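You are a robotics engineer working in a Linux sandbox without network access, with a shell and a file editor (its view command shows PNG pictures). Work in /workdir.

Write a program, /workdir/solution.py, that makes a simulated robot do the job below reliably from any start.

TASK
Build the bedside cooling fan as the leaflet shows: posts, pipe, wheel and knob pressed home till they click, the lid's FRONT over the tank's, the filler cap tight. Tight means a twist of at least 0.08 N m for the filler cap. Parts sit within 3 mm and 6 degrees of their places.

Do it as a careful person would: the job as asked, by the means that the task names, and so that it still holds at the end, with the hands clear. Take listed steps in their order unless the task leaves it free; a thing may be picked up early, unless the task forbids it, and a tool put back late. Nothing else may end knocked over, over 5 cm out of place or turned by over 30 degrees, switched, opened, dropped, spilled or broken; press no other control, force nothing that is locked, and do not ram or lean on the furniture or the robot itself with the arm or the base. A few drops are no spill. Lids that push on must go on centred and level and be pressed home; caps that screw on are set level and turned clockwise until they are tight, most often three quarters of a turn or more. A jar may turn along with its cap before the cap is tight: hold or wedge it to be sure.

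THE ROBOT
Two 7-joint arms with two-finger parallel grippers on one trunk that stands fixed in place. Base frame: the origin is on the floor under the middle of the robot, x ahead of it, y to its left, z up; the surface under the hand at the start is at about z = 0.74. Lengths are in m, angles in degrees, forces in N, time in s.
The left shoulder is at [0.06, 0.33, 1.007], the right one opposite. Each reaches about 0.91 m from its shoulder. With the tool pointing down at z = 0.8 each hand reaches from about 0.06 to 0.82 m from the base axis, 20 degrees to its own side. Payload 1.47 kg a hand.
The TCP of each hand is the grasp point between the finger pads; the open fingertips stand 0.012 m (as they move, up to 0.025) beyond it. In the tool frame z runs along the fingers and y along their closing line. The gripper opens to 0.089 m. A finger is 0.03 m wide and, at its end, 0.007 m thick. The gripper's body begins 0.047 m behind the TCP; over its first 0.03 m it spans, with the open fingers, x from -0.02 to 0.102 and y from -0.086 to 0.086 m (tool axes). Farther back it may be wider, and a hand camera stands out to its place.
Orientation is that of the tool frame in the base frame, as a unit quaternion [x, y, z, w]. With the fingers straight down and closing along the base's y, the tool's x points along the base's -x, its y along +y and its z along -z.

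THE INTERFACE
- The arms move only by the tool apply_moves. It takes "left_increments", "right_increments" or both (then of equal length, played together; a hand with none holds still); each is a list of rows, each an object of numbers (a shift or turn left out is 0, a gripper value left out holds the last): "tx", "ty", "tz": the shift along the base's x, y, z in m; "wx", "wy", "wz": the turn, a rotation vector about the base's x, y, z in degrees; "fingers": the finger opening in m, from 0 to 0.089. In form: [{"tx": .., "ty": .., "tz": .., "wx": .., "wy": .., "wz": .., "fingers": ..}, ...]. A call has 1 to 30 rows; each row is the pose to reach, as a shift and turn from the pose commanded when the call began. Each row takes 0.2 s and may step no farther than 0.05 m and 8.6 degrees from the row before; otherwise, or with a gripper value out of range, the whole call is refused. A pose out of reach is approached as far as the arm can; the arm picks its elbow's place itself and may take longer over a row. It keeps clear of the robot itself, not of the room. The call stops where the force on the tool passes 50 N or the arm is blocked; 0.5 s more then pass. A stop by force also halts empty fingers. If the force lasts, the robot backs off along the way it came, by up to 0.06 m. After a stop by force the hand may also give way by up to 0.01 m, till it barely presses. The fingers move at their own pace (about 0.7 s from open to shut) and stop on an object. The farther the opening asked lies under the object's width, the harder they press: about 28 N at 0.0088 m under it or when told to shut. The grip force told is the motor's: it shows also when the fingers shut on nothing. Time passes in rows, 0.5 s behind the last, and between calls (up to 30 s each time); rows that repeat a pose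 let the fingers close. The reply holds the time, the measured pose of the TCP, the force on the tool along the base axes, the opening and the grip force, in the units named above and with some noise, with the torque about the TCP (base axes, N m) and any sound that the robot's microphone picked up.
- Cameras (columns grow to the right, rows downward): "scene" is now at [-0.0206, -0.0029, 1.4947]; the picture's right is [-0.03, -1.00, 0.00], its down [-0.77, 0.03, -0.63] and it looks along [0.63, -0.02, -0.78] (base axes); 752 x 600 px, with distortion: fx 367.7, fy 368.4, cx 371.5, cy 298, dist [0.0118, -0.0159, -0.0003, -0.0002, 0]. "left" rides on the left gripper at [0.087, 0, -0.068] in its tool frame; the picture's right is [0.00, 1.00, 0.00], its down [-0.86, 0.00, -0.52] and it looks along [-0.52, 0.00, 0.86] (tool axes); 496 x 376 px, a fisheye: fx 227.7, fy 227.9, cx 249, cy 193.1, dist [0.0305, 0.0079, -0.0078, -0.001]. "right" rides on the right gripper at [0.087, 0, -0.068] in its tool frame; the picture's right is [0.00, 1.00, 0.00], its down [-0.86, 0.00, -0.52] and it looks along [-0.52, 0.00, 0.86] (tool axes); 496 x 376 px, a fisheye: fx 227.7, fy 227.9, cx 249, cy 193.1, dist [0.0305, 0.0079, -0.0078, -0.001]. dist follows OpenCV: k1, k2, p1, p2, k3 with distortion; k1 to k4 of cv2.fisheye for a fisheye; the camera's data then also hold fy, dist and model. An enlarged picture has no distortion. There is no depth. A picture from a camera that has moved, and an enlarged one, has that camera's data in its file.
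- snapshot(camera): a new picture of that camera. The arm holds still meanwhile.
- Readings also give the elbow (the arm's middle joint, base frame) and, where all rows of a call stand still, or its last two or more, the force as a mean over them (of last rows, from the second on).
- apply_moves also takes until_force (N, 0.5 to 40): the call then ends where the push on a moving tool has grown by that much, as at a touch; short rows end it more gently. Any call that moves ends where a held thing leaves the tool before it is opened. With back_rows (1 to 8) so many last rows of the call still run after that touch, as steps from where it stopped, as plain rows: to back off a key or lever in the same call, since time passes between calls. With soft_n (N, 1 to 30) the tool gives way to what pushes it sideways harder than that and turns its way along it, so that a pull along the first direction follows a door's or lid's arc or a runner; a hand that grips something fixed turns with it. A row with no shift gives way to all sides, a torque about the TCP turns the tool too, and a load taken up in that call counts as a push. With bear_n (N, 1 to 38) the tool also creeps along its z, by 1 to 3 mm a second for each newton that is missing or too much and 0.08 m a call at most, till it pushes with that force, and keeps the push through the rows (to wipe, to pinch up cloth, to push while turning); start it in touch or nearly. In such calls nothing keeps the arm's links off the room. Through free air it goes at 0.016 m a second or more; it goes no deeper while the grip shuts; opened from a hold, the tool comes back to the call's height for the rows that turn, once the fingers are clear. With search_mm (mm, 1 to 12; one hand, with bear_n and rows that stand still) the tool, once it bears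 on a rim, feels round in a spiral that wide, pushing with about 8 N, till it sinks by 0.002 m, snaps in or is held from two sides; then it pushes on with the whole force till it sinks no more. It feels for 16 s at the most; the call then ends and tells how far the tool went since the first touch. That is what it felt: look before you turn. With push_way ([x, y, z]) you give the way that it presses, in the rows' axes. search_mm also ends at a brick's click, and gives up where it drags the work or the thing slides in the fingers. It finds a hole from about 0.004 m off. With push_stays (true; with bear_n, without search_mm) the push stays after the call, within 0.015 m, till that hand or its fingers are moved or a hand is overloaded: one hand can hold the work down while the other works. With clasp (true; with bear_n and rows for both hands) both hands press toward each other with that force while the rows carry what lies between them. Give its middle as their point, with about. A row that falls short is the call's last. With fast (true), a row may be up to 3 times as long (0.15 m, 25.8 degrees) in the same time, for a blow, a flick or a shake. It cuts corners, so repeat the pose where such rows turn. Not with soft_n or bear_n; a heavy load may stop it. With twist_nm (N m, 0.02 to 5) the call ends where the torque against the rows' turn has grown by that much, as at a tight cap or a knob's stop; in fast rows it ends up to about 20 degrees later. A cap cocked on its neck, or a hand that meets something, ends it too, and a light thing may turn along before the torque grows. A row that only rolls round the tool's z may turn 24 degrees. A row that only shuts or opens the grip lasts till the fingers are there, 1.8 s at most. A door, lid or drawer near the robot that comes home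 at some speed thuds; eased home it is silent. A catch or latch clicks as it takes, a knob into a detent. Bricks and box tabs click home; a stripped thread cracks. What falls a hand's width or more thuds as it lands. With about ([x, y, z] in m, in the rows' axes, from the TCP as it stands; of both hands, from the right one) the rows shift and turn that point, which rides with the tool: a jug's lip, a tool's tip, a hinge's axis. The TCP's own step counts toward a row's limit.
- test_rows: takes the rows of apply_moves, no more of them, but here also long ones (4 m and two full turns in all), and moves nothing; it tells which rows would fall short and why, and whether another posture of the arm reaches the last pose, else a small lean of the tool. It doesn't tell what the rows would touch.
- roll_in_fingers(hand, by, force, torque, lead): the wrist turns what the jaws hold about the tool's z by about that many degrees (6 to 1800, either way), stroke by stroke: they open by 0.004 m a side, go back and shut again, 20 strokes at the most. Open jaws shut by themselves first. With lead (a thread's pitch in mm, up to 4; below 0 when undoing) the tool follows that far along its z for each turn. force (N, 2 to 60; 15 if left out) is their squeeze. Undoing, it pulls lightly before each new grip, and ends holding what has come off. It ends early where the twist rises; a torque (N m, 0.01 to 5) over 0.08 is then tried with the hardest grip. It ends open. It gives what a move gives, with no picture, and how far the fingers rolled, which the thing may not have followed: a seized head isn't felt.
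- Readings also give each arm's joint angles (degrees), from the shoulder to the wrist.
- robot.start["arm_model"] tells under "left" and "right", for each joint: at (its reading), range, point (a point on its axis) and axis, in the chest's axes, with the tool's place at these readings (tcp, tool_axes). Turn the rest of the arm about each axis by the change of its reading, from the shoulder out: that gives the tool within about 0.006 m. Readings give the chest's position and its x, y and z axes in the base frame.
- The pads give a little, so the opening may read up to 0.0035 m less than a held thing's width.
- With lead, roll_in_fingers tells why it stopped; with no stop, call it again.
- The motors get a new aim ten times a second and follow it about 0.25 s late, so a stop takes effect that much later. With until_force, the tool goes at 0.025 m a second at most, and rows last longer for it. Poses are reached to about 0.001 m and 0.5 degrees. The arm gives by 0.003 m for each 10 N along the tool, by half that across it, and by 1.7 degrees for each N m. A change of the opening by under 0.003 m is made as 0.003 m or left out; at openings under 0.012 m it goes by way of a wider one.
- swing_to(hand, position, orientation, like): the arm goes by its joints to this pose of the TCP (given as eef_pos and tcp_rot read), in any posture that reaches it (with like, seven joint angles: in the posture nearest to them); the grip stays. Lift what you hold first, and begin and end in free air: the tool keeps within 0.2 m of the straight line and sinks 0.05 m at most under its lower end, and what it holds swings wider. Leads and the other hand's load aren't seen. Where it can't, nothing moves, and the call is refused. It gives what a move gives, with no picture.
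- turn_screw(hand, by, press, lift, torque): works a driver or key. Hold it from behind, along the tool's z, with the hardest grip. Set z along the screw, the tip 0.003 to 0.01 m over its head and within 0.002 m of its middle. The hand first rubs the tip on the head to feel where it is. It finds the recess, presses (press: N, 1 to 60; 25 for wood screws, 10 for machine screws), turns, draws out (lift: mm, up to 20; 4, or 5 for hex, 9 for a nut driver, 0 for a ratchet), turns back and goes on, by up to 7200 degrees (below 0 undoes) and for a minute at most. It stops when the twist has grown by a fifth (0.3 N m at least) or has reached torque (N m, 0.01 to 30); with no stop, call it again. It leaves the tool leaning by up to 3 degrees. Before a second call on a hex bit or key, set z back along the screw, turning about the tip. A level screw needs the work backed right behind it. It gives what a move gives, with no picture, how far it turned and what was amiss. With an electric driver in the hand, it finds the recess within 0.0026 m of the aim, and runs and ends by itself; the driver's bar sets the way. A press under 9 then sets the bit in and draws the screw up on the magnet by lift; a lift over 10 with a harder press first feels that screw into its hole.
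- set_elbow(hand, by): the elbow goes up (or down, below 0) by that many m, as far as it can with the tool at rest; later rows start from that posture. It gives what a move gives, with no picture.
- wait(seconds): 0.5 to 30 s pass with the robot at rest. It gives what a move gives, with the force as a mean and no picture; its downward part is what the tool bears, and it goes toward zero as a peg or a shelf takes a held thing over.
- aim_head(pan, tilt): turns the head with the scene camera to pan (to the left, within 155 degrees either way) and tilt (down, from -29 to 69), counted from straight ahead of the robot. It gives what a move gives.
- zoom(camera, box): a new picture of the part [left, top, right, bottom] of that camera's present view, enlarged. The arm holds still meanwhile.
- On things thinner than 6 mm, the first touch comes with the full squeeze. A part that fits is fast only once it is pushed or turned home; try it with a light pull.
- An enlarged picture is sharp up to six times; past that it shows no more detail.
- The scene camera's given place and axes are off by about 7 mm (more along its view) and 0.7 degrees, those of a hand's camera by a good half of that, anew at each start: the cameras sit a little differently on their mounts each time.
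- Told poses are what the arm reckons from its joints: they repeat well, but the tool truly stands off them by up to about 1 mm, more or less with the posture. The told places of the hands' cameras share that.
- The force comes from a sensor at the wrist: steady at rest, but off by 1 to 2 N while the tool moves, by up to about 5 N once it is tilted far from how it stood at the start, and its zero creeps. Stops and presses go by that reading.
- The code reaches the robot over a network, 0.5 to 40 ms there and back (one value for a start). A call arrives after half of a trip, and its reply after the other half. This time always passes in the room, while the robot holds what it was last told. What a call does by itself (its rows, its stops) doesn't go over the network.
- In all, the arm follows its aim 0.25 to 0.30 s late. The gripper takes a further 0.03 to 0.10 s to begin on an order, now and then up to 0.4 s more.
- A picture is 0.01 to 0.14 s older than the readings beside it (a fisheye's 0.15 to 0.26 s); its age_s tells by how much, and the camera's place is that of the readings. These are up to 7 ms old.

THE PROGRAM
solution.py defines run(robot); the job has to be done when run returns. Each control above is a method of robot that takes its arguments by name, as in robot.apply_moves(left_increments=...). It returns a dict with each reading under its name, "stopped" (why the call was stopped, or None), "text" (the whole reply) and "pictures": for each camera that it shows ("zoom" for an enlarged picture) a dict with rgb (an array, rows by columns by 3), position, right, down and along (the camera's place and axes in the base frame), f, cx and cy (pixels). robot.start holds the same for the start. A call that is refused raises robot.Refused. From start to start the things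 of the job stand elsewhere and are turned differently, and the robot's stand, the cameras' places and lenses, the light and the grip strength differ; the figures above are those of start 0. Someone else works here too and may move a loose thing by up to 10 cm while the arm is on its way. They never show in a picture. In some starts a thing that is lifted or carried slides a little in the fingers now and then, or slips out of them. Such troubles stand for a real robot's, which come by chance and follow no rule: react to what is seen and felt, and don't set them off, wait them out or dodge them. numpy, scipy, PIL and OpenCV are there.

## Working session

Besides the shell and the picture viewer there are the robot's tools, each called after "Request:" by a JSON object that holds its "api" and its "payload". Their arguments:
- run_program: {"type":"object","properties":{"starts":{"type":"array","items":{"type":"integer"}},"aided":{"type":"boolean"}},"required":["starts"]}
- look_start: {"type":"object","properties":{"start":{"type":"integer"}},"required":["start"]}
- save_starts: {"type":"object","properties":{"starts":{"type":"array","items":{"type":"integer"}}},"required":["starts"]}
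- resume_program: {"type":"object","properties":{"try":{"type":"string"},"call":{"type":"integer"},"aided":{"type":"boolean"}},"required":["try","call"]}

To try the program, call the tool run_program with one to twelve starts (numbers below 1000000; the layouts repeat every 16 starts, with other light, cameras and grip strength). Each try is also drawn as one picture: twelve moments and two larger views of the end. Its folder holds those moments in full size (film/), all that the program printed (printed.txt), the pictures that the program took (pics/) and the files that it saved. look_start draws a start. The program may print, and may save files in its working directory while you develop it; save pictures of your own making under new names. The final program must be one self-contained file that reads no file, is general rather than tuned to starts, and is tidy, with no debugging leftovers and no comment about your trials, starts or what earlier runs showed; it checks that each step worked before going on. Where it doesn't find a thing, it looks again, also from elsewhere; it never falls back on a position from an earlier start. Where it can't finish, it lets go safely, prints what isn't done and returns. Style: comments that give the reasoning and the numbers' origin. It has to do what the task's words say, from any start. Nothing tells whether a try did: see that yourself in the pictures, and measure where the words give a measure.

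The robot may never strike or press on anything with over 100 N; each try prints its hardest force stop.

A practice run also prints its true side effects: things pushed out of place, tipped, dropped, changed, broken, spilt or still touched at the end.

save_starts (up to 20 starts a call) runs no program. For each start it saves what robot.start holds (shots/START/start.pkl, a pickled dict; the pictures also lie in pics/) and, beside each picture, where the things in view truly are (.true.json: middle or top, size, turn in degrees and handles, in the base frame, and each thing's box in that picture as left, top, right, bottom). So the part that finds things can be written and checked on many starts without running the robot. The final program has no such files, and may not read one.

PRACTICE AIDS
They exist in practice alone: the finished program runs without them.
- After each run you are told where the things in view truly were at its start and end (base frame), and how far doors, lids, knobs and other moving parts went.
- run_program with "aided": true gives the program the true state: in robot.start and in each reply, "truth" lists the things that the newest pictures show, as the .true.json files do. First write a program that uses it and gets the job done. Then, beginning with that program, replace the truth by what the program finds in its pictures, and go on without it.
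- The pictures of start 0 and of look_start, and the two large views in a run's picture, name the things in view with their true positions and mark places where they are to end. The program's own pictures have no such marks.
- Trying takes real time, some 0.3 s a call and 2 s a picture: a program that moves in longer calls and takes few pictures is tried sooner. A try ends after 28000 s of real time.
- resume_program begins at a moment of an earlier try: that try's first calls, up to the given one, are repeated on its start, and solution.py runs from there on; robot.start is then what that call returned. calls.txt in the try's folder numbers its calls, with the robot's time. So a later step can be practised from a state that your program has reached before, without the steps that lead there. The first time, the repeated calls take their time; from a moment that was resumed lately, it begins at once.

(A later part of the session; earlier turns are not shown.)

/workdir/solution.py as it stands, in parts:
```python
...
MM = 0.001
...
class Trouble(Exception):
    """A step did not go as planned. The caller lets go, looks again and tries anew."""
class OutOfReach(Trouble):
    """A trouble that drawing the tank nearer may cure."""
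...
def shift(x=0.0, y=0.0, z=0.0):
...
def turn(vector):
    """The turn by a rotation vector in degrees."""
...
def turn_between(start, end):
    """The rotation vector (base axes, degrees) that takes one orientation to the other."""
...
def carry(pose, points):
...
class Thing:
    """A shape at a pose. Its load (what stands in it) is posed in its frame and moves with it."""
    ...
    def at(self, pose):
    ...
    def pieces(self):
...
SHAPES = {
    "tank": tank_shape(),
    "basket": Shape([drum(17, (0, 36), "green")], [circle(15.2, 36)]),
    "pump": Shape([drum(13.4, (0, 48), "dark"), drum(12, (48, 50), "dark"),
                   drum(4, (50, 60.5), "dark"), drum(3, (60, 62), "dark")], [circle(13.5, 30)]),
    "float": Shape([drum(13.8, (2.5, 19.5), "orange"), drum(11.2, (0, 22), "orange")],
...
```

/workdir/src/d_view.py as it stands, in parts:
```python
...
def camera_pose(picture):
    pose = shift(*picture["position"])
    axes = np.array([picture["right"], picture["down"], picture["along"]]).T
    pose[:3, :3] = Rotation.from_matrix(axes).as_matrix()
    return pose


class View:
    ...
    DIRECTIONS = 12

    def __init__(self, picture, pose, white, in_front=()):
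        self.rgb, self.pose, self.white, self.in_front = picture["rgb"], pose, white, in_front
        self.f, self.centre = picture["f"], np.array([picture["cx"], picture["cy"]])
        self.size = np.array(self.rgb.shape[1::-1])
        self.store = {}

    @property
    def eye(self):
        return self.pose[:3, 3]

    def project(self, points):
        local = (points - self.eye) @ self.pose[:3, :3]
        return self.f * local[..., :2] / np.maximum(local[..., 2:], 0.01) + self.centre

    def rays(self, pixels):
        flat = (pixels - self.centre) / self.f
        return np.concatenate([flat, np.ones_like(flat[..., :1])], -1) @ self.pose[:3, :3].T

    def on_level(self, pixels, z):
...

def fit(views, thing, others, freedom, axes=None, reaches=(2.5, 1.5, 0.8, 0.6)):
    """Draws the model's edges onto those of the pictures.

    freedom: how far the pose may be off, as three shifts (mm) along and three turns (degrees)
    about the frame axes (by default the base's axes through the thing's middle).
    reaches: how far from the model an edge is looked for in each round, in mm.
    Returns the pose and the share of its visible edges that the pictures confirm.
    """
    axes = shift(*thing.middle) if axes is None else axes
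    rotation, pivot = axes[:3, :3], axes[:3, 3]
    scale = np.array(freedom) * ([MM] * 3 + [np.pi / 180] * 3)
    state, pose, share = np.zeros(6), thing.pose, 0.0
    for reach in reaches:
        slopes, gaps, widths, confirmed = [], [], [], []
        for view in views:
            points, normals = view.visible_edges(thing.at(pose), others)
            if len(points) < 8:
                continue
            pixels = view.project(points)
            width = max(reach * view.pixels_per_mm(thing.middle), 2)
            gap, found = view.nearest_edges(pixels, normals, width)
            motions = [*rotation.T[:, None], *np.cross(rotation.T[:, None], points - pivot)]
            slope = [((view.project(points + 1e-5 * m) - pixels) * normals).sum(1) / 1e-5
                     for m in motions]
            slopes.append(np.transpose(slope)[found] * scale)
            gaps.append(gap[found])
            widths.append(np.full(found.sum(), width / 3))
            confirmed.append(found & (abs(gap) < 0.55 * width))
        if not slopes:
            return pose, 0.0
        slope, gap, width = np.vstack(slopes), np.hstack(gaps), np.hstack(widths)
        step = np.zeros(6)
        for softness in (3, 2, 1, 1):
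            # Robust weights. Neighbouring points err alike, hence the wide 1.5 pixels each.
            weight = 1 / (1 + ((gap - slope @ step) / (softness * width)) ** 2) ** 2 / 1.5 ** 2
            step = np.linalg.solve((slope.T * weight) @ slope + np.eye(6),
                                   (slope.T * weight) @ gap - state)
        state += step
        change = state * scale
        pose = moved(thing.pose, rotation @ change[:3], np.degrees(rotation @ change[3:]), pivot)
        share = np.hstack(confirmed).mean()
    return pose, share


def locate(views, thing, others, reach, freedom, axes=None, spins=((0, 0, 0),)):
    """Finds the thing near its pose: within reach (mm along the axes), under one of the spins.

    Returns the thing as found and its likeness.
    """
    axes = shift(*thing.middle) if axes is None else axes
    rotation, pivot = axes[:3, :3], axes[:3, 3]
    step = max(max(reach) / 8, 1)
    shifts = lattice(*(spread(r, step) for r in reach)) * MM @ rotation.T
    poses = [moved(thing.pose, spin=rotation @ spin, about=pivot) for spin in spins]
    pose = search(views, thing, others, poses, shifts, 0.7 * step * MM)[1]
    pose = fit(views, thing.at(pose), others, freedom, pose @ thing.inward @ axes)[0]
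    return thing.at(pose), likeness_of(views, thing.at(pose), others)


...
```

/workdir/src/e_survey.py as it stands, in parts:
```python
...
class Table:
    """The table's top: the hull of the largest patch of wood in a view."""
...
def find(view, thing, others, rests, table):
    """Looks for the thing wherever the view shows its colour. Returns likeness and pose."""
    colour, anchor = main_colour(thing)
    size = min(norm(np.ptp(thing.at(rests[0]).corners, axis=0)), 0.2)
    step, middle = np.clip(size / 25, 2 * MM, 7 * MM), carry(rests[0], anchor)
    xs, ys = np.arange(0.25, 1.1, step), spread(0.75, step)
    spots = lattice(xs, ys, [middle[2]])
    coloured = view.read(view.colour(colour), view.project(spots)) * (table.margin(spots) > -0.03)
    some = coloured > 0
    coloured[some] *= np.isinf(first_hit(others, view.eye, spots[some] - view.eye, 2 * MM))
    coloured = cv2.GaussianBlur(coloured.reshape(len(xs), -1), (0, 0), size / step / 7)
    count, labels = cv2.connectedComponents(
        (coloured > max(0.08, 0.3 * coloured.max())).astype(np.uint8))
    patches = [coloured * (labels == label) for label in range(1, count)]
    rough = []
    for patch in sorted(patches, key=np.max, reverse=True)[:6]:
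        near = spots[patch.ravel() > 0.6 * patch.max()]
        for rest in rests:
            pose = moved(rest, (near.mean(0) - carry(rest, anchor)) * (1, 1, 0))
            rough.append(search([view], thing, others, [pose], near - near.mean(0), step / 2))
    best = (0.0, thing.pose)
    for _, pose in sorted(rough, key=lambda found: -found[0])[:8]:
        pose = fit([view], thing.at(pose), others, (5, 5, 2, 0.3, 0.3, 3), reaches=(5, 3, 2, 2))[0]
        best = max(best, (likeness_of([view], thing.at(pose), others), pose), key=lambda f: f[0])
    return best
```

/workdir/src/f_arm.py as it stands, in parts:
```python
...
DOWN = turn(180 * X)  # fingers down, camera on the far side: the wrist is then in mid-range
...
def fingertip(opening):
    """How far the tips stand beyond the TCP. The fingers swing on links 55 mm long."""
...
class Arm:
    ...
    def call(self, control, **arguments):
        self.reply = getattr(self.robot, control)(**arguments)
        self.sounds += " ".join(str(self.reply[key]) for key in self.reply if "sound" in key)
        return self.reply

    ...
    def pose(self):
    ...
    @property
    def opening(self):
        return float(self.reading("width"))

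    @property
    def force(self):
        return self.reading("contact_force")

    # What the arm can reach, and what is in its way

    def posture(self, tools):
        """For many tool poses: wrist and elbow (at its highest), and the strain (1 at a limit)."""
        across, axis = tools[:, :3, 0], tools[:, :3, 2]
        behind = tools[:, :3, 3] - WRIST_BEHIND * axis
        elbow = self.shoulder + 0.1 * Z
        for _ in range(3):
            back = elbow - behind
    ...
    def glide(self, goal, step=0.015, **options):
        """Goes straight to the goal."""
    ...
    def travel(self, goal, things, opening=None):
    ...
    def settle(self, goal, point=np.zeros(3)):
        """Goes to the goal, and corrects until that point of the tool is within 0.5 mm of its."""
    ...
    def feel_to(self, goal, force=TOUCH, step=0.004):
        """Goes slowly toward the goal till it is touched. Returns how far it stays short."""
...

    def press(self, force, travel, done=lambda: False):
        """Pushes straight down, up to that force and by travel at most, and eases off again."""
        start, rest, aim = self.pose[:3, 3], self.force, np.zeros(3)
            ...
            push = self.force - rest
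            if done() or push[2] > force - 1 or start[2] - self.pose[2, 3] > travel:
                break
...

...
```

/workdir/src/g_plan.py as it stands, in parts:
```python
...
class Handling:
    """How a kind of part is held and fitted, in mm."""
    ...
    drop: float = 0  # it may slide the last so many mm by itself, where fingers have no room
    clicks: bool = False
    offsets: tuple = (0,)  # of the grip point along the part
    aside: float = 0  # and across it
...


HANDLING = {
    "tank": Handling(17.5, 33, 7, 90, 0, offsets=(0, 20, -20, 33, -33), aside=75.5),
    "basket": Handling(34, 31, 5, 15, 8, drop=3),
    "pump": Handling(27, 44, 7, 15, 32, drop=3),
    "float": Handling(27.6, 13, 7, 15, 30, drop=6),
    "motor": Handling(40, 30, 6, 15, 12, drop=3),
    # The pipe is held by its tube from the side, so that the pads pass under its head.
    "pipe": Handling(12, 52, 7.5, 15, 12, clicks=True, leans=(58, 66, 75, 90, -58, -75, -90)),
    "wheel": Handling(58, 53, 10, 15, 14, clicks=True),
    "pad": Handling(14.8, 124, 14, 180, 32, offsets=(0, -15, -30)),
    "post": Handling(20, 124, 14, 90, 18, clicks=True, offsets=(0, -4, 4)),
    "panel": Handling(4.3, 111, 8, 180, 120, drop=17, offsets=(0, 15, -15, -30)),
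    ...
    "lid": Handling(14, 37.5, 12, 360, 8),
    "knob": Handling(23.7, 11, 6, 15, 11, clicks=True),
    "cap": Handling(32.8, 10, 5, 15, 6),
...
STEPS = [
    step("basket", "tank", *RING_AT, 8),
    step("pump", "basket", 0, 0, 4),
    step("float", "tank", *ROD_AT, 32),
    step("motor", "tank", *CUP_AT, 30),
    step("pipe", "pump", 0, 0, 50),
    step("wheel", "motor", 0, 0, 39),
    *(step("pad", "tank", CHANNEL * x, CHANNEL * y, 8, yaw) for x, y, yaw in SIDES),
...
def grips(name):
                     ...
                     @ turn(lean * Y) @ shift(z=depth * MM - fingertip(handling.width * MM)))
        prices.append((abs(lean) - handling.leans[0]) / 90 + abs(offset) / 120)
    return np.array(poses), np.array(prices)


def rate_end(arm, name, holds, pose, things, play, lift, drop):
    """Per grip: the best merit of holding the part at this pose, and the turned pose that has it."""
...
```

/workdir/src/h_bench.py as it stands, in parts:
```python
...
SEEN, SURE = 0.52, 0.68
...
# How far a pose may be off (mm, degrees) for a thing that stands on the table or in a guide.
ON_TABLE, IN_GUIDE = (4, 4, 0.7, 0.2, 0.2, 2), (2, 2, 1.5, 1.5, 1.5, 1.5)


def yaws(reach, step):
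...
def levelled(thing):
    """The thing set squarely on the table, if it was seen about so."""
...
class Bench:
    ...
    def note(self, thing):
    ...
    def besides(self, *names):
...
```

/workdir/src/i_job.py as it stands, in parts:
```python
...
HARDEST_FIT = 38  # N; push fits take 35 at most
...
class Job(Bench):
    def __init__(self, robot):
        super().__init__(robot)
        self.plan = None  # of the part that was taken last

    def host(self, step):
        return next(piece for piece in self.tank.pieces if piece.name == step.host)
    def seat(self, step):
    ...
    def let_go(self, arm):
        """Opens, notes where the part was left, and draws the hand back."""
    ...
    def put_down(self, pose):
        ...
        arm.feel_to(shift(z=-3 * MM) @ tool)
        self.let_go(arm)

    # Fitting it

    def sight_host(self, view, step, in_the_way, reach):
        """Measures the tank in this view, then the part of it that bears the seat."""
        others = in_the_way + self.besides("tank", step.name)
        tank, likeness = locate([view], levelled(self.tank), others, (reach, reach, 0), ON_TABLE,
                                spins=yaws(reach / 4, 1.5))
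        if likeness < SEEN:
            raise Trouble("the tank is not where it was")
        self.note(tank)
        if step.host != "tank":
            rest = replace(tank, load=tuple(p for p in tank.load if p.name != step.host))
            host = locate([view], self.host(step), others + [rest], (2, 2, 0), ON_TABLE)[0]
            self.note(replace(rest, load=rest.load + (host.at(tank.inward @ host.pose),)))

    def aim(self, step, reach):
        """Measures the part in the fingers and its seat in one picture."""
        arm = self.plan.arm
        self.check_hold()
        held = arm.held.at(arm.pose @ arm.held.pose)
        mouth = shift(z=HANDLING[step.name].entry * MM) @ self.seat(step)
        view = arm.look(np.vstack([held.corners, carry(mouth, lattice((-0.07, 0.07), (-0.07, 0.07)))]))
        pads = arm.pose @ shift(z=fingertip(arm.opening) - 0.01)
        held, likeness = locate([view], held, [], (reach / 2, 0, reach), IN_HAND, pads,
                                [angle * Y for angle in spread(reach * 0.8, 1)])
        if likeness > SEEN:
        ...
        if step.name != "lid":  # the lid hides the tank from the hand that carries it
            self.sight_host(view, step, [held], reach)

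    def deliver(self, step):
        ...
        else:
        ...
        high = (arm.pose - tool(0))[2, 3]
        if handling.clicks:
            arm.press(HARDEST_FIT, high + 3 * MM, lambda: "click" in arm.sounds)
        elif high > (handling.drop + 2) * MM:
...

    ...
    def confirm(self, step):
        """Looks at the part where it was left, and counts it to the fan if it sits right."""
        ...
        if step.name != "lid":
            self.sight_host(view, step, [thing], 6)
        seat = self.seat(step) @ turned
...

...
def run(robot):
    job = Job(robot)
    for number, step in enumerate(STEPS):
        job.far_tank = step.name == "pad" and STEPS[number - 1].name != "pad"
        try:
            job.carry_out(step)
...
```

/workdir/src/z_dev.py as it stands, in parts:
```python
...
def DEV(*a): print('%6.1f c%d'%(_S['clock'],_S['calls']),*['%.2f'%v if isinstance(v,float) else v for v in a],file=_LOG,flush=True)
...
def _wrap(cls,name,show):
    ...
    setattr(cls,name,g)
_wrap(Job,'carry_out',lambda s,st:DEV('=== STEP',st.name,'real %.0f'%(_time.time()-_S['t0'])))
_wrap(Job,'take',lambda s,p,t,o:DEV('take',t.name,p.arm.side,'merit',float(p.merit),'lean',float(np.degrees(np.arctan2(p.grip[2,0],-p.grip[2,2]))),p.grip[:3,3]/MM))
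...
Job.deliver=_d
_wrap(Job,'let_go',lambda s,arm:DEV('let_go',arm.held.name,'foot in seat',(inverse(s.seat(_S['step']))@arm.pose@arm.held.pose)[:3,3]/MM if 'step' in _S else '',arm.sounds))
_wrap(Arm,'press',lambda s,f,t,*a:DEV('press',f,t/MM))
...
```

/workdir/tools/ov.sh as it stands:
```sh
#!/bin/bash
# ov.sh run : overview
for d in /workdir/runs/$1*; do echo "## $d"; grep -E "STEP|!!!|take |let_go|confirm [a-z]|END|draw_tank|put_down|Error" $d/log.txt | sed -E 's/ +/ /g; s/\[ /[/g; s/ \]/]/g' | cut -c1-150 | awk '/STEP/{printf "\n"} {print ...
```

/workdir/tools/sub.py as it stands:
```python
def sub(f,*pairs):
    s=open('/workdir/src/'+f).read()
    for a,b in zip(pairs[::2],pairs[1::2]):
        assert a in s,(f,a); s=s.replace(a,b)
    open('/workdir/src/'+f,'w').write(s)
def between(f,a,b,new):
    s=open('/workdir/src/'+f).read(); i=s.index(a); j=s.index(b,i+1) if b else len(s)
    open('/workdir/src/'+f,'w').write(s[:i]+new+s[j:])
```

View /workdir/tmp/a.png

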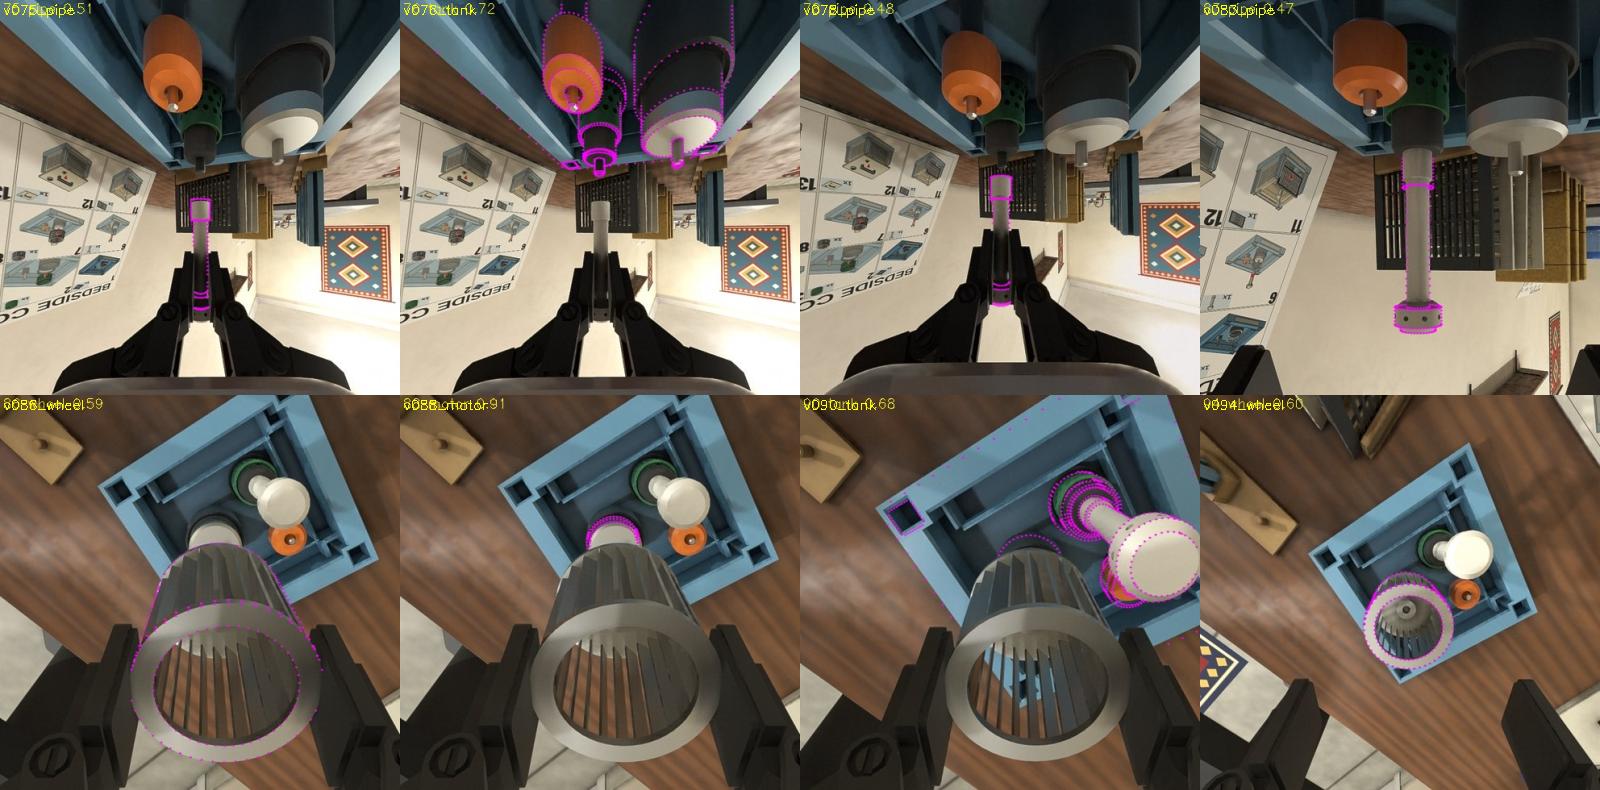

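```bash
cd /workdir && python3 - <<'E'
import sys; sys.path.insert(0,'tools')
from sub import *
sub('d_view.py','def fit(views, thing, others, freedom, axes=None, reaches=(2.5, 1.5, 0.8, 0.6)):\n    """Draws the model\'s edges onto those of the pictures.',
 'def fit(views, thing, others, pose, freedom, axes, reaches=(2.5, 1.5, 0.8, 0.6)):\n    """Draws the model\'s edges onto those of the pictures, beginning at this pose.',
 '''    freedom: how far the pose may be off, as three shifts (mm) along and three turns (degrees)
    about the frame axes (by default the base's axes through the thing's middle).
    reaches: how far from the model an edge is looked for in each round, in mm.
    Returns the pose and the share of its visible edges that the pictures confirm.
    """
    axes = shift(*thing.middle) if axes is None else axes
''','''    freedom: how far the thing's own pose may be off, as three shifts (mm) along and three turns
    (degrees) about the axes. In what the pictures leave open, the thing keeps its own pose.
    reaches: how far from the model an edge is looked for in each round, in mm.
    """
''','''    state, pose, share = np.zeros(6), thing.pose, 0.0
    for reach in reaches:
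        slopes, gaps, widths, confirmed = [], [], [], []
''','''    state = np.r_[(carry(pose @ thing.inward, pivot) - pivot) @ rotation,
                  np.radians(turn_between(thing.pose, pose)) @ rotation] / scale
    for reach in reaches:
        slopes, gaps, widths = [], [], []
''','''            confirmed.append(found & (abs(gap) < 0.55 * width))
        if not slopes:
            return pose, 0.0
''','''        if not slopes:
            break
''','''        share = np.hstack(confirmed).mean()
    return pose, share
''','''    return pose
''','pose = fit(views, thing.at(pose), others, freedom, pose @ thing.inward @ axes)[0]','pose = fit(views, thing, others, pose, freedom, axes)')
sub('e_survey.py','pose = fit([view], thing.at(pose), others, (5, 5, 2, 0.3, 0.3, 3), reaches=(5, 3, 2, 2))[0]',
 'pose = fit([view], thing.at(pose), others, pose, (5, 5, 2, 0.3, 0.3, 3),\n                   shift(*thing.at(pose).middle), (5, 3, 2, 2))')
sub('f_arm.py','self.sounds += " ".join(str(self.reply[key]) for key in self.reply if "sound" in key)','self.sounds += str(self.reply.get("heard", ""))')
sub('g_plan.py','prices.append((abs(lean) - handling.leans[0]) / 90 + abs(offset) / 120)','# Leaning backward brings the camera low, where it judges distances poorly.\n        prices.append((abs(lean) - handling.leans[0]) / 90 - min(lean, 0) / 200 + abs(offset) / 120)',
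 '    clicks: bool = False\n','    pusher: float = None  # for parts that click: the opening with which the tips cover its top\n',
 '15, 12, clicks=True','15, 12, pusher=0','Handling(58, 53, 10, 15, 14, clicks=True)','Handling(57.5, 53, 10, 15, 13, pusher=43)','18, clicks=True','18, pusher=0','11, clicks=True','11, pusher=0',
 '"motor", 0, 0, 39)','"motor", 0, 0, 40)')
sub('h_bench.py','ON_TABLE, IN_GUIDE = (4, 4, 0.7, 0.2, 0.2, 2), (2, 2, 1.5, 1.5, 1.5, 1.5)','ON_TABLE, IN_GUIDE = (4, 4, 0.7, 0.2, 0.2, 2), (2, 2, 1.5, 1.5, 1.5, 1.5)\nAT_REST = (0.7, 0.7, 0.4, 0.1, 0.1, 0.4)  # measured before: only the arm\'s own errors are new')
between('i_job.py','    def sight_host','    def aim','''    def sight_fan(self, view, in_the_way, reach):
        """Measures the fan by its plainest part: the tank, or the lid once that is on."""
        tank = levelled(self.tank)
        mark = next((piece for piece in tank.pieces if piece.name == "lid"), tank.pieces[0])
        others = [in_the_way, *self.besides("tank"), *(p for p in tank.pieces if p is not mark)]
        seen, likeness = locate([view], mark, others, (reach, reach, 0), AT_REST,
                                spins=yaws(reach / 4, 1.5))
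        if likeness < SEEN:
            raise Trouble("the tank is not where it was")
        self.note(tank.at(seen.pose @ mark.inward @ tank.pose))

''')
sub('i_job.py','self.sight_host(view, step, [held], reach)','self.sight_fan(view, held, reach)','self.sight_host(view, step, [thing], 6)','self.sight_fan(view, thing, 6)',
 '''        if handling.clicks:
            arm.press(HARDEST_FIT, high + 3 * MM, lambda: "click" in arm.sounds)''','''        if handling.pusher is not None:
            arm.press(HARDEST_FIT, high + 3 * MM)''',
 '''        self.let_go(arm)

    def screw_down''','''        self.let_go(arm)
        if handling.pusher is not None and not arm.clicked:
            self.push_home(step)

    def push_home(self, step):
        """Presses on the part's top with the fingertips: a stiff fit slides in the pads."""
        thing = self.things[step.name].at(self.seat(step))
        self.note(thing)
        opening, top = HANDLING[step.name].pusher * MM, carry(thing.pose, thing.shape.height * Z)
        leans = np.arange(0, 31, 5)
        holds = np.array([shift(z=thing.shape.height) @ DOWN @ turn(lean * Y)
                          @ shift(z=-fingertip(opening)) for lean in leans])
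        arm = self.plan.arm
        merits, poses = rate_end(arm, step.name, holds, thing.pose, self.besides(step.name), 0, 0.02, 0)
        best = np.argmax(merits - leans / 20)
        if np.isinf(merits[best]):
            raise OutOfReach("its top cannot be reached")
        tool = poses[best] @ holds[best]
        arm.travel(shift(z=0.035) @ tool, self.besides(), opening)
        arm.settle(shift(z=0.018) @ tool)
        arm.feel_to(shift(z=-3 * MM) @ tool, step=0.002)
        arm.press(HARDEST_FIT + 4, 0.012)
        arm.glide(arm.pose @ shift(z=-0.035), 0.01)
        if not arm.clicked:
            raise Trouble("it did not click")

    def screw_down''')
sub('f_arm.py','def press(self, force, travel, done=lambda: False):\n        """Pushes straight down, up to that force and by travel at most, and eases off again."""','def press(self, force, travel):\n        """Pushes straight down till a click, that force or that travel, and eases off again."""','if done() or push','if self.clicked or push',
'''    # What the arm can reach''','''    @property
    def clicked(self):
        return "snap" in self.sounds or "click" in self.sounds

    # What the arm can reach''')
sub('i_job.py','''        self.plan = None  # of the part that was taken last
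''','''        self.plan = None  # of the part that was taken last
        self.far_tank = False
''','''    job = Job(robot)
    for number, step in enumerate(STEPS):
''','''    job = Job(robot)
    for number, step in enumerate(STEPS):
        if number < len(job.things["tank"].load if job.things else ()): continue  # DEV(
''')
sub('z_dev.py',"if 'step' in _S else ''","if 'step' in _S and 'tank' in s.things else ''",
"_wrap(Job,'carry_out',lambda s,st:DEV('=== STEP',st.name,'real %.0f'%(_time.time()-_S['t0'])))",
'''def _enc(t): return (t.name,t.pose.tolist(),[_enc(l) for l in t.load])
def _dec(e): return Thing(e[0],SHAPES[e[0]],np.array(e[1]),tuple(map(_dec,e[2])))
def _mark(s,st):
    k=next(i for i,x in enumerate(STEPS) if x is st); DEV('=== STEP',k,st.name,'real %.0f'%(_time.time()-_S['t0']))
    if s.table is None: return
    pics={c:{a:(b.shape if a=='rgb' else np.array(b).tolist()) for a,b in p.items()} for c,p in s.robot.start['pictures'].items()}
    open('state%02d.txt'%k,'w').write(repr(dict(calls=_S['calls'],things=[_enc(t) for t in s.things.values()],missing=[_enc(t) for t in s.missing.values()],table=s.table.sides.tolist(),sc=s.scene_correction.tolist(),arms=[(a.correction.tolist(),a.white.tolist(),a.parked) for a in s.arms],pics=pics)))
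_wrap(Job,'carry_out',_mark)
_STATE=None; _init=Job.__init__
def _i(s,robot):
    _init(s,robot)
    if _STATE:
        S=_STATE; s.things={e[0]:_dec(e) for e in S['things']}; s.missing={e[0]:_dec(e) for e in S['missing']}
        s.table=Table.__new__(Table); s.table.sides=np.array(S['table']); s.scene_correction=np.array(S['sc']); _S['calls']=S['calls']
        for a,(c,w,p) in zip(s.arms,S['arms']): a.correction,a.white,a.parked=np.array(c),np.array(w),p
        robot.start['pictures']={c:{a:(np.zeros(b,np.uint8) if a=='rgb' else b) for a,b in p.items()} for c,p in S['pics'].items()}
Job.__init__=_i''')
E
cat > build.sh <<'E'
#!/bin/bash
# build.sh [dev [extra python]] | resume RUN STEP [extra] : concatenates src -> solution.py
cd /workdir
if [ "$1" = dev ]; then cat src/[a-z]_*.py > solution.py; echo "$2" >> solution.py
elif [ "$1" = resume ]; then cat src/[a-z]_*.py > solution.py; f=runs/$2/state$(printf %02d $3).txt; echo "_STATE=$(cat $f)" >> solution.py; echo "$4" >> solution.py; head -c 16 $f; echo
else cat src/[a-y]_*.py | grep -v 'DEV(' > solution.py; fi
python3 -m py_compile solution.py && wc -l solution.py
E
./build.sh dev
```

```text
1721 solution.py
```

Request:
{"api": "run_program", "payload": {"starts": [28,17,20,25], "aided": true}}

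```text
start 28: the program ran to its end; ended at 791 s after 512 calls; force stops 0; side effects: dc post1 on the floor; picture: runs/013_start28/film.png
truly, at the start (base frame, m): fan tank middle [0.594, 0.104, 0.771], turned -104.0 degrees; pump basket middle [0.445, -0.081, 0.758], turned -180.0 degrees; water pump middle [0.511, -0.162, 0.771], turned 30.0 degrees; level float middle [0.526, -0.458, 0.751], turned 109.0 degrees; fan motor middle [0.41, 0.227, 0.767], turned 40.0 degrees; straw pad middle [0.631, 0.53, 0.815], turned 6.0 degrees; straw pad middle [0.636, 0.485, 0.815], turned 6.0 degrees; straw pad middle [0.64, 0.439, 0.815], turned 6.0 degrees; louvred side panel middle [0.672, 0.359, 0.805], turned 8.0 degrees; louvred side panel middle [0.678, 0.317, 0.805], turned 8.0 degrees; louvred side panel middle [0.682, 0.283, 0.805], turned 8.0 degrees; front grille middle [0.687, 0.246, 0.805], turned 8.0 degrees; fan lid middle [0.638, -0.252, 0.762], turned -92.0 degrees; sprinkler pipe middle [0.516, 0.264, 0.791], turned -90.0 degrees; blower wheel middle [0.647, -0.081, 0.771], turned -90.0 degrees; corner post middle [0.516, 0.464, 0.817], turned -90.0 degrees
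truly, at the end (base frame, m): fan tank middle [0.49, 0.047, 0.771], turned -95.0 degrees; pump basket middle [0.516, 0.068, 0.766], turned -140.0 degrees; water pump middle [0.516, 0.067, 0.783], turned 70.0 degrees; level float middle [0.514, 0.019, 0.783], turned 164.0 degrees; fan motor middle [0.464, 0.049, 0.796], turned 80.0 degrees; straw pad middle [0.494, 0.104, 0.817], turned -5.0 degrees; straw pad middle [0.476, -0.005, 0.814], turned 12.0 degrees; straw pad middle [0.547, 0.054, 0.826], turned -95.0 degrees; louvred side panel middle [0.672, 0.359, 0.805], turned 8.0 degrees; louvred side panel middle [0.678, 0.317, 0.805], turned 8.0 degrees; louvred side panel middle [0.682, 0.283, 0.805], turned 8.0 degrees; front grille middle [0.687, 0.246, 0.805], turned 8.0 degrees; fan lid middle [0.638, -0.252, 0.762], turned -92.0 degrees; sprinkler pipe middle [0.516, 0.067, 0.848], turned -111.0 degrees; blower wheel middle [0.464, 0.049, 0.842], turned -66.0 degrees; corner post middle [0.516, 0.464, 0.817], turned -90.0 degrees
post: it did not click
 = find(view, thing, self.besides(thing.name), rests, self.table)
                    ~~~~^^^^^^^^^^^^^^^^^^^^^^^^^^^^^^^^^^^^^^^^^^^^^^^^^^^^^^^^^^
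  File "solution.py", line 1669, in find
    l,p=_find(view,thing,others,rests,table); DEV('  find',thing.name,len(rests),float(l),p[:3,3]/MM); return l,p
        ~~~~~^^^^^^^^^^^^^^^^^^^^^^^^^^^^^^^
  File "solution.py", line 682, in find
    colour, anchor = main_colour(thing)
                     ~~~~~~~~~~~^^^^^^^
  File "solution.py", line 676, in main_colour
    colour = max(areas, key=areas.get)
ValueError: max() iterable argument is empty

start 17: the program ran to its end; ended at 455 s after 260 calls; force stops 0; side effects: dc riser is still touched; picture: runs/013_start17/film.png
truly, at the start (base frame, m): fan tank middle [0.648, 0.081, 0.771], turned -100.0 degrees; pump basket middle [0.416, 0.129, 0.758], turned -170.0 degrees; water pump middle [0.508, 0.062, 0.771], turned -163.0 degrees; level float middle [0.459, -0.007, 0.751], turned -164.0 degrees; fan motor middle [0.493, -0.273, 0.767], turned 73.0 degrees; straw pad middle [0.625, 0.537, 0.815], turned -27.0 degrees; straw pad middle [0.604, 0.496, 0.815], turned -27.0 degrees; straw pad middle [0.583, 0.455, 0.815], turned -27.0 degrees; louvred side panel middle [0.572, 0.38, 0.805], turned 2.0 degrees; louvred side panel middle [0.574, 0.338, 0.805], turned 2.0 degrees; louvred side panel middle [0.575, 0.304, 0.805], turned 2.0 degrees; front grille middle [0.577, 0.266, 0.805], turned 2.0 degrees; fan lid middle [0.648, -0.247, 0.762], turned -78.0 degrees; sprinkler pipe middle [0.503, 0.169, 0.75], turned -64.0 degrees; blower wheel middle [0.663, -0.076, 0.771], turned 17.0 degrees; corner post middle [0.456, 0.481, 0.817], turned -99.0 degrees
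truly, at the end (base frame, m): fan tank middle [0.648, 0.082, 0.771], turned -100.0 degrees; pump basket middle [0.676, 0.101, 0.766], turned -164.0 degrees; water pump middle [0.677, 0.101, 0.783], turned -158.0 degrees; level float middle [0.668, 0.052, 0.783], turned -143.0 degrees; fan motor middle [0.621, 0.087, 0.797], turned 138.0 degrees; straw pad middle [0.625, 0.537, 0.815], turned -27.0 degrees; straw pad middle [0.604, 0.496, 0.815], turned -27.0 degrees; straw pad middle [0.583, 0.455, 0.815], turned -27.0 degrees; louvred side panel middle [0.572, 0.38, 0.805], turned 2.0 degrees; louvred side panel middle [0.574, 0.338, 0.805], turned 2.0 degrees; louvred side panel middle [0.575, 0.304, 0.805], turned 2.0 degrees; front grille middle [0.577, 0.266, 0.805], turned 2.0 degrees; fan lid middle [0.648, -0.247, 0.762], turned -78.0 degrees; sprinkler pipe middle [0.676, 0.1, 0.884], turned -132.0 degrees; blower wheel middle [0.663, -0.076, 0.771], turned 17.0 degrees; corner post middle [0.456, 0.481, 0.817], turned -99.0 degrees
pipe: the tank is not where it was
pipe: the tank is not where it was
pipe: the tank is not where it was
pipe: the tank is not where it was
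pipe: the tank is not where it was
pipe: the tank is not where it was
Not done: pipe, wheel, pad, pad, pad, post, post, post, post, panel, panel, panel, grille, lid, knob, cap

start 20: the program ran to its end; ended at 966 s after 638 calls; force stops 0; side effects: dc side0 is still touched; picture: runs/013_start20/film.png
truly, at the start (base frame, m): fan tank middle [0.685, 0.059, 0.771], turned -110.0 degrees; pump basket middle [0.436, 0.098, 0.758], turned -65.0 degrees; water pump middle [0.51, -0.424, 0.771], turned -81.0 degrees; level float middle [0.486, -0.12, 0.751], turned 86.0 degrees; fan motor middle [0.576, -0.098, 0.767], turned 7.0 degrees; straw pad middle [0.751, 0.474, 0.815], turned 16.0 degrees; straw pad middle [0.764, 0.43, 0.815], turned 16.0 degrees; straw pad middle [0.777, 0.386, 0.815], turned 16.0 degrees; louvred side panel middle [0.703, 0.318, 0.805], turned -3.0 degrees; louvred side panel middle [0.701, 0.276, 0.805], turned -3.0 degrees; louvred side panel middle [0.699, 0.242, 0.805], turned -3.0 degrees; front grille middle [0.697, 0.204, 0.805], turned -3.0 degrees; fan lid middle [0.714, -0.24, 0.762], turned -86.0 degrees; sprinkler pipe middle [0.521, 0.087, 0.75], turned -56.0 degrees; blower wheel middle [0.714, -0.098, 0.771], turned -92.0 degrees; corner post middle [0.537, 0.428, 0.817], turned -107.0 degrees
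truly, at the end (base frame, m): fan tank middle [0.541, 0.046, 0.771], turned -91.0 degrees; pump basket middle [0.566, 0.069, 0.766], turned -64.0 degrees; water pump middle [0.565, 0.069, 0.783], turned -67.0 degrees; level float middle [0.567, 0.02, 0.783], turned 113.0 degrees; fan motor middle [0.514, 0.047, 0.796], turned 51.0 degrees; straw pad middle [0.599, 0.044, 0.817], turned -92.0 degrees; straw pad middle [0.54, -0.011, 0.817], turned -1.0 degrees; straw pad middle [0.542, 0.104, 0.817], turned -1.0 degrees; louvred side panel middle [0.324, 0.551, 1.031], turned 40.0 degrees; louvred side panel middle [0.701, 0.276, 0.805], turned -3.0 degrees; louvred side panel middle [0.699, 0.242, 0.805], turned -3.0 degrees; front grille middle [0.697, 0.204, 0.805], turned -3.0 degrees; fan lid middle [0.714, -0.24, 0.762], turned -86.0 degrees; sprinkler pipe middle [0.565, 0.069, 0.848], turned -77.0 degrees; blower wheel middle [0.514, 0.047, 0.842], turned -48.0 degrees; corner post middle [0.471, 0.12, 0.831], turned -91.0 degrees
panel: it does not find its way in
 = find(view, thing, self.besides(thing.name), rests, self.table)
                    ~~~~^^^^^^^^^^^^^^^^^^^^^^^^^^^^^^^^^^^^^^^^^^^^^^^^^^^^^^^^^^
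  File "solution.py", line 1669, in find
    l,p=_find(view,thing,others,rests,table); DEV('  find',thing.name,len(rests),float(l),p[:3,3]/MM); return l,p
        ~~~~~^^^^^^^^^^^^^^^^^^^^^^^^^^^^^^^
  File "solution.py", line 682, in find
    colour, anchor = main_colour(thing)
                     ~~~~~~~~~~~^^^^^^^
  File "solution.py", line 676, in main_colour
    colour = max(areas, key=areas.get)
ValueError: max() iterable argument is empty

start 25: the program ran to its end; ended at 781 s after 509 calls; force stops 0; side effects: dc post2 is still touched; picture: runs/013_start25/film.png
truly, at the start (base frame, m): fan tank middle [0.654, 0.01, 0.771], turned -82.0 degrees; pump basket middle [0.417, -0.113, 0.758], turned 128.0 degrees; water pump middle [0.478, -0.092, 0.771], turned 170.0 degrees; level float middle [0.425, -0.224, 0.751], turned 151.0 degrees; fan motor middle [0.423, -0.007, 0.767], turned 0.0 degrees; straw pad middle [0.723, 0.453, 0.815], turned -31.0 degrees; straw pad middle [0.699, 0.413, 0.815], turned -31.0 degrees; straw pad middle [0.675, 0.374, 0.815], turned -31.0 degrees; louvred side panel middle [0.671, 0.256, 0.805], turned -5.0 degrees; louvred side panel middle [0.667, 0.214, 0.805], turned -5.0 degrees; louvred side panel middle [0.665, 0.181, 0.805], turned -5.0 degrees; front grille middle [0.661, 0.143, 0.805], turned -5.0 degrees; fan lid middle [0.61, -0.355, 0.762], turned -88.0 degrees; sprinkler pipe middle [0.435, 0.069, 0.75], turned 146.0 degrees; blower wheel middle [0.57, -0.143, 0.771], turned 160.0 degrees; corner post middle [0.522, 0.391, 0.817], turned -94.0 degrees
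truly, at the end (base frame, m): fan tank middle [0.605, 0.018, 0.771], turned -87.0 degrees; pump basket middle [0.628, 0.043, 0.766], turned 161.0 degrees; water pump middle [0.627, 0.043, 0.783], turned -172.0 degrees; level float middle [0.632, -0.006, 0.783], turned 94.0 degrees; fan motor middle [0.578, 0.017, 0.796], turned -43.0 degrees; straw pad middle [0.659, 0.039, 0.816], turned -90.0 degrees; straw pad middle [0.607, -0.039, 0.817], turned 3.0 degrees; straw pad middle [0.601, 0.076, 0.817], turned 3.0 degrees; louvred side panel middle [0.671, 0.256, 0.805], turned -5.0 degrees; louvred side panel middle [0.667, 0.214, 0.805], turned -5.0 degrees; louvred side panel middle [0.665, 0.181, 0.805], turned -5.0 degrees; front grille middle [0.661, 0.144, 0.805], turned -5.0 degrees; fan lid middle [0.61, -0.355, 0.762], turned -88.0 degrees; sprinkler pipe middle [0.627, 0.043, 0.848], turned -89.0 degrees; blower wheel middle [0.578, 0.017, 0.842], turned 162.0 degrees; corner post middle [0.522, 0.391, 0.817], turned -94.0 degrees
post: it does not find its way in
 = find(view, thing, self.besides(thing.name), rests, self.table)
                    ~~~~^^^^^^^^^^^^^^^^^^^^^^^^^^^^^^^^^^^^^^^^^^^^^^^^^^^^^^^^^^
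  File "solution.py", line 1669, in find
    l,p=_find(view,thing,others,rests,table); DEV('  find',thing.name,len(rests),float(l),p[:3,3]/MM); return l,p
        ~~~~~^^^^^^^^^^^^^^^^^^^^^^^^^^^^^^^
  File "solution.py", line 682, in find
    colour, anchor = main_colour(thing)
                     ~~~~~~~~~~~^^^^^^^
  File "solution.py", line 676, in main_colour
    colour = max(areas, key=areas.get)
ValueError: max() iterable argument is empty
```

```bash
cd /workdir; tools/ov.sh 013 | grep -v " [0-3] \(basket\|pump\|float\|motor\) real" | sed -E 's/([0-9]\.[0-9]{2})[0-9]+/\1/g' | cut -c1-420
```

```text
## /workdir/runs/013_start17

 297.9 c185  4 pipe real 308 | c195 take pipe left merit 1.31 lean 75.00 [-19.92 0. 57.34] | c205 !!! TROUBLE the tank is not where it was | c216 !!! TROUBLE the tank is not where it was | c227 !!! TROUBLE the tank is not where it was | c238 !!! TROUBLE the tank is not where it was | c249 !!! TROUBLE the tank is not where it was | c260 !!! TROUBLE the tank is not where it was | c260 END real 484 | 
## /workdir/runs/013_start20

 297.4 c171  4 pipe real 293 | c181 take pipe right merit 1.59 lean 58.00 [-20.25 0. 64.65] | c206 let_go pipe [-1.31 -0.28 -1.11] snap | c211 confirm pipe 0.76 [-1.75 -1.61 -0.28] [-0.47 -0.05 -0.] snap | 
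 359.1 c211  5 wheel real 352 | c214 take wheel right merit 1.75 lean 20.00 [-5.31 0. 67.6] | c238 let_go wheel [-0.13 0.2 -0.95] snap | c243 confirm wheel 0.50 [-0.2 -0.91 -0.43] [-0.18 0.04 -0.] snap | 
 402.6 c243  6 pad real 406 | c243 draw_tank_near | c253 take tank right merit 0.19 lean 5.00 [75.5 18.33 52.07] | c262 let_go tank snap | c276 take pad left merit 1.75 lean 15.00 [-3.67 0. 137.7] | c294 let_go pad [-0.28 -0. -1.79]  | c299 confirm pad 0.84 [1.23 0.01 -1.78] [-0.15 -0.09 0.07]  | 
 500.3 c299  7 pad real 506 | c305 take pad left merit 1.79 lean 15.00 [-3.67 0. 137.7] | c323 let_go pad [0.45 -0.49 -1.68]  | c328 confirm pad 0.81 [0.96 -0.06 -1.52] [0.14 -0.1 0.12]  | 
 548.2 c328  8 pad real 558 | c334 take pad left merit 1.77 lean 20.00 [-5.19 0. 138.27] | c367 let_go pad [-8.27 0.71 14.08]  | c372 confirm pad 0.81 [0.45 0. -1.88] [0.03 -0.49 -0.03]  | 
 604.9 c372  9 post real 621 | c378 take post right merit 1.55 lean 26.00 [-11.17 0. 138.7] | c441 let_go post [-0.46 0.25 4.27] snap | c446 confirm post 0.78 [0.09 0.01 0.09] [0.29 -0.01 0.] snap | 
 700.1 c446  10 post real 744 | c452 take post left merit 1.69 lean 5.00 [2.94 0. 136.09] | c480 let_go post [-0.4 2.16 1.79] snap | c485 confirm post 0.82 [-0.29 -2.42 1.15] [0.03 1.08 0.04] snap | 
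 765.6 c485  11 post real 815 | c488 take post left merit 1.97 lean 0.00 [0. 0. 135.09] | c512 let_go post [1.05 3.32 2.14] snap | c517 confirm post 0.80 [0.05 -1.18 0.37] [0.07 0.66 0.18] snap | 
 816.0 c517  12 post real 871 | c520 take post left merit 1.99 lean 0.00 [0. 0. 135.09] | c544 let_go post [0.51 2.8 1.67] snap | c549 confirm post 0.80 [-0.22 -3.37 0.85] [0.3 1.64 0.02] snap | 
 864.4 c549  13 panel real 925 | c555 take panel left merit 1.81 lean 10.00 [-3.26 0. 129.47] | c632 !!! TROUBLE it does not find its way in | ValueError: max() iterable argument is empty | c638 END real 1044 | 
## /workdir/runs/013_start25

 295.5 c166  4 pipe real 305 | c176 take pipe right merit 1.58 lean 58.00 [-20.25 0. 64.65] | c202 let_go pipe [0.51 -0.67 -0.79] snap | c207 confirm pipe 0.72 [1.2 -1.83 0.36] [-0.41 -0.11 0.] snap | 
 358.9 c207  5 wheel real 368 | c210 take wheel right merit 1.88 lean 10.00 [-2.35 0. 66.31] | c234 let_go wheel [-0.04 -1.25 -4.29]  | c253 confirm wheel 0.61 [-0.72 -0.43 -0.59] [0.47 0.07 0.] snap | 
 421.2 c253  6 pad real 437 | c253 draw_tank_near | c263 take tank right merit 0.29 lean 5.00 [75.5 18.33 52.07] | c272 let_go tank snap | c286 take pad left merit 1.29 lean 20.00 [-5.19 0. 138.27] | c313 let_go pad [-6.26 -0.33 14.12]  | c318 confirm pad 0.58 [-1.2 -0.1 0.96] [-0.96 -0.34 -0.12]  | 
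 519.6 c318  7 pad real 535 | c324 take pad left merit 1.76 lean 20.00 [-5.19 0. 138.27] | c341 let_go pad [0.13 -0.13 -2.37]  | c346 confirm pad 0.85 [0.84 -0.02 -1.78] [0.21 -0.57 0.18]  | 
 565.5 c346  8 pad real 582 | c352 take pad left merit 1.93 lean 5.00 [-1.06 0. 136.08] | c382 let_go pad [0.78 -0.61 21.03]  | c387 confirm pad 0.64 [-2.65 -0.37 0.24] [0.05 -0.52 -0.57]  | 
 619.9 c387  9 post real 645 | c393 take post right merit 1.37 lean 20.00 [-1.2 0. 138.28] | c422 let_go post [0.44 2.43 4.32] snap | c427 confirm post 0.84 [-0.24 0.08 0.35] [0.39 -0.26 -0.12] snap | 
 684.1 c427  10 post real 720 | c433 take post left merit 1.57 lean 15.00 [0.33 0. 137.71] | c503 !!! TROUBLE it does not find its way in | ValueError: max() iterable argument is empty | c509 END real 858 | 
## /workdir/runs/013_start28

 294.8 c169  4 pipe real 298 | c179 take pipe right merit 1.80 lean 58.00 [-20.25 0. 64.65] | c203 let_go pipe [-0.69 -1.23 -0.39] snap | c208 confirm pipe 0.81 [-1.54 -1.08 -0.07] [0.34 0.45 0.] snap | 
 352.1 c208  5 wheel real 355 | c211 take wheel right merit 1.86 lean 10.00 [-2.35 0. 66.31] | c234 let_go wheel [-0.37 -0.87 -3.23]  | c250 confirm wheel 0.64 [-0.2 -0.56 -0.45] [0.2 0.06 -0.] snap | 
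 410.2 c250  6 pad real 423 | c250 draw_tank_near | c260 take tank left merit 0.44 lean 0.00 [75.5 20. 51.1] | c266 let_go tank  | c280 take pad left merit 1.85 lean 0.00 [0. 0. 135.08] | c306 let_go pad [-4.64 -0.94 15.72]  | c311 confirm pad 0.71 [0.03 -0.28 -0.06] [0.28 -0.3 0.18]  | 
 511.2 c311  7 pad real 524 | c317 take pad left merit 1.87 lean 0.00 [0. 0. 135.08] | c344 let_go pad [-5.4 0.08 13.83]  | c349 confirm pad 0.70 [-0.22 -0.32 0.35] [-0.48 0.62 0.16]  | 
 565.2 c349  8 pad real 584 | c355 take pad left merit 2.00 lean 0.00 [0. 0. 135.08] | c385 let_go pad [-0.35 0.45 18.57]  | c390 confirm pad 0.64 [-0.96 -0.07 0.78] [-0.22 -0.74 -0.44]  | 
 620.0 c390  9 post real 645 | c393 take post left merit 1.67 lean 5.00 [2.94 0. 136.09] | c420 let_go post [0.43 1.95 2.45] snap | c425 confirm post 0.87 [-0.11 -1.29 0.59] [0.09 0.67 0.4] snap | 
 667.6 c425  10 post real 704 | c428 take post left merit 1.73 lean 0.00 [4. 0. 135.09] | c452 let_go post [0.39 0.89 -3.65]  | c466 confirm post 0.86 [0.17 -1.17 0.78] [-0.07 0.68 0.22] snap | 
 723.4 c466  11 post real 782 | c469 take post left merit 1.99 lean 0.00 [0. 0. 135.09] | c493 let_go post [0.81 -0.07 -19.53]  | c505 !!! TROUBLE it did not click | ValueError: max() iterable argument is empty | c512 END real 855 | 
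```

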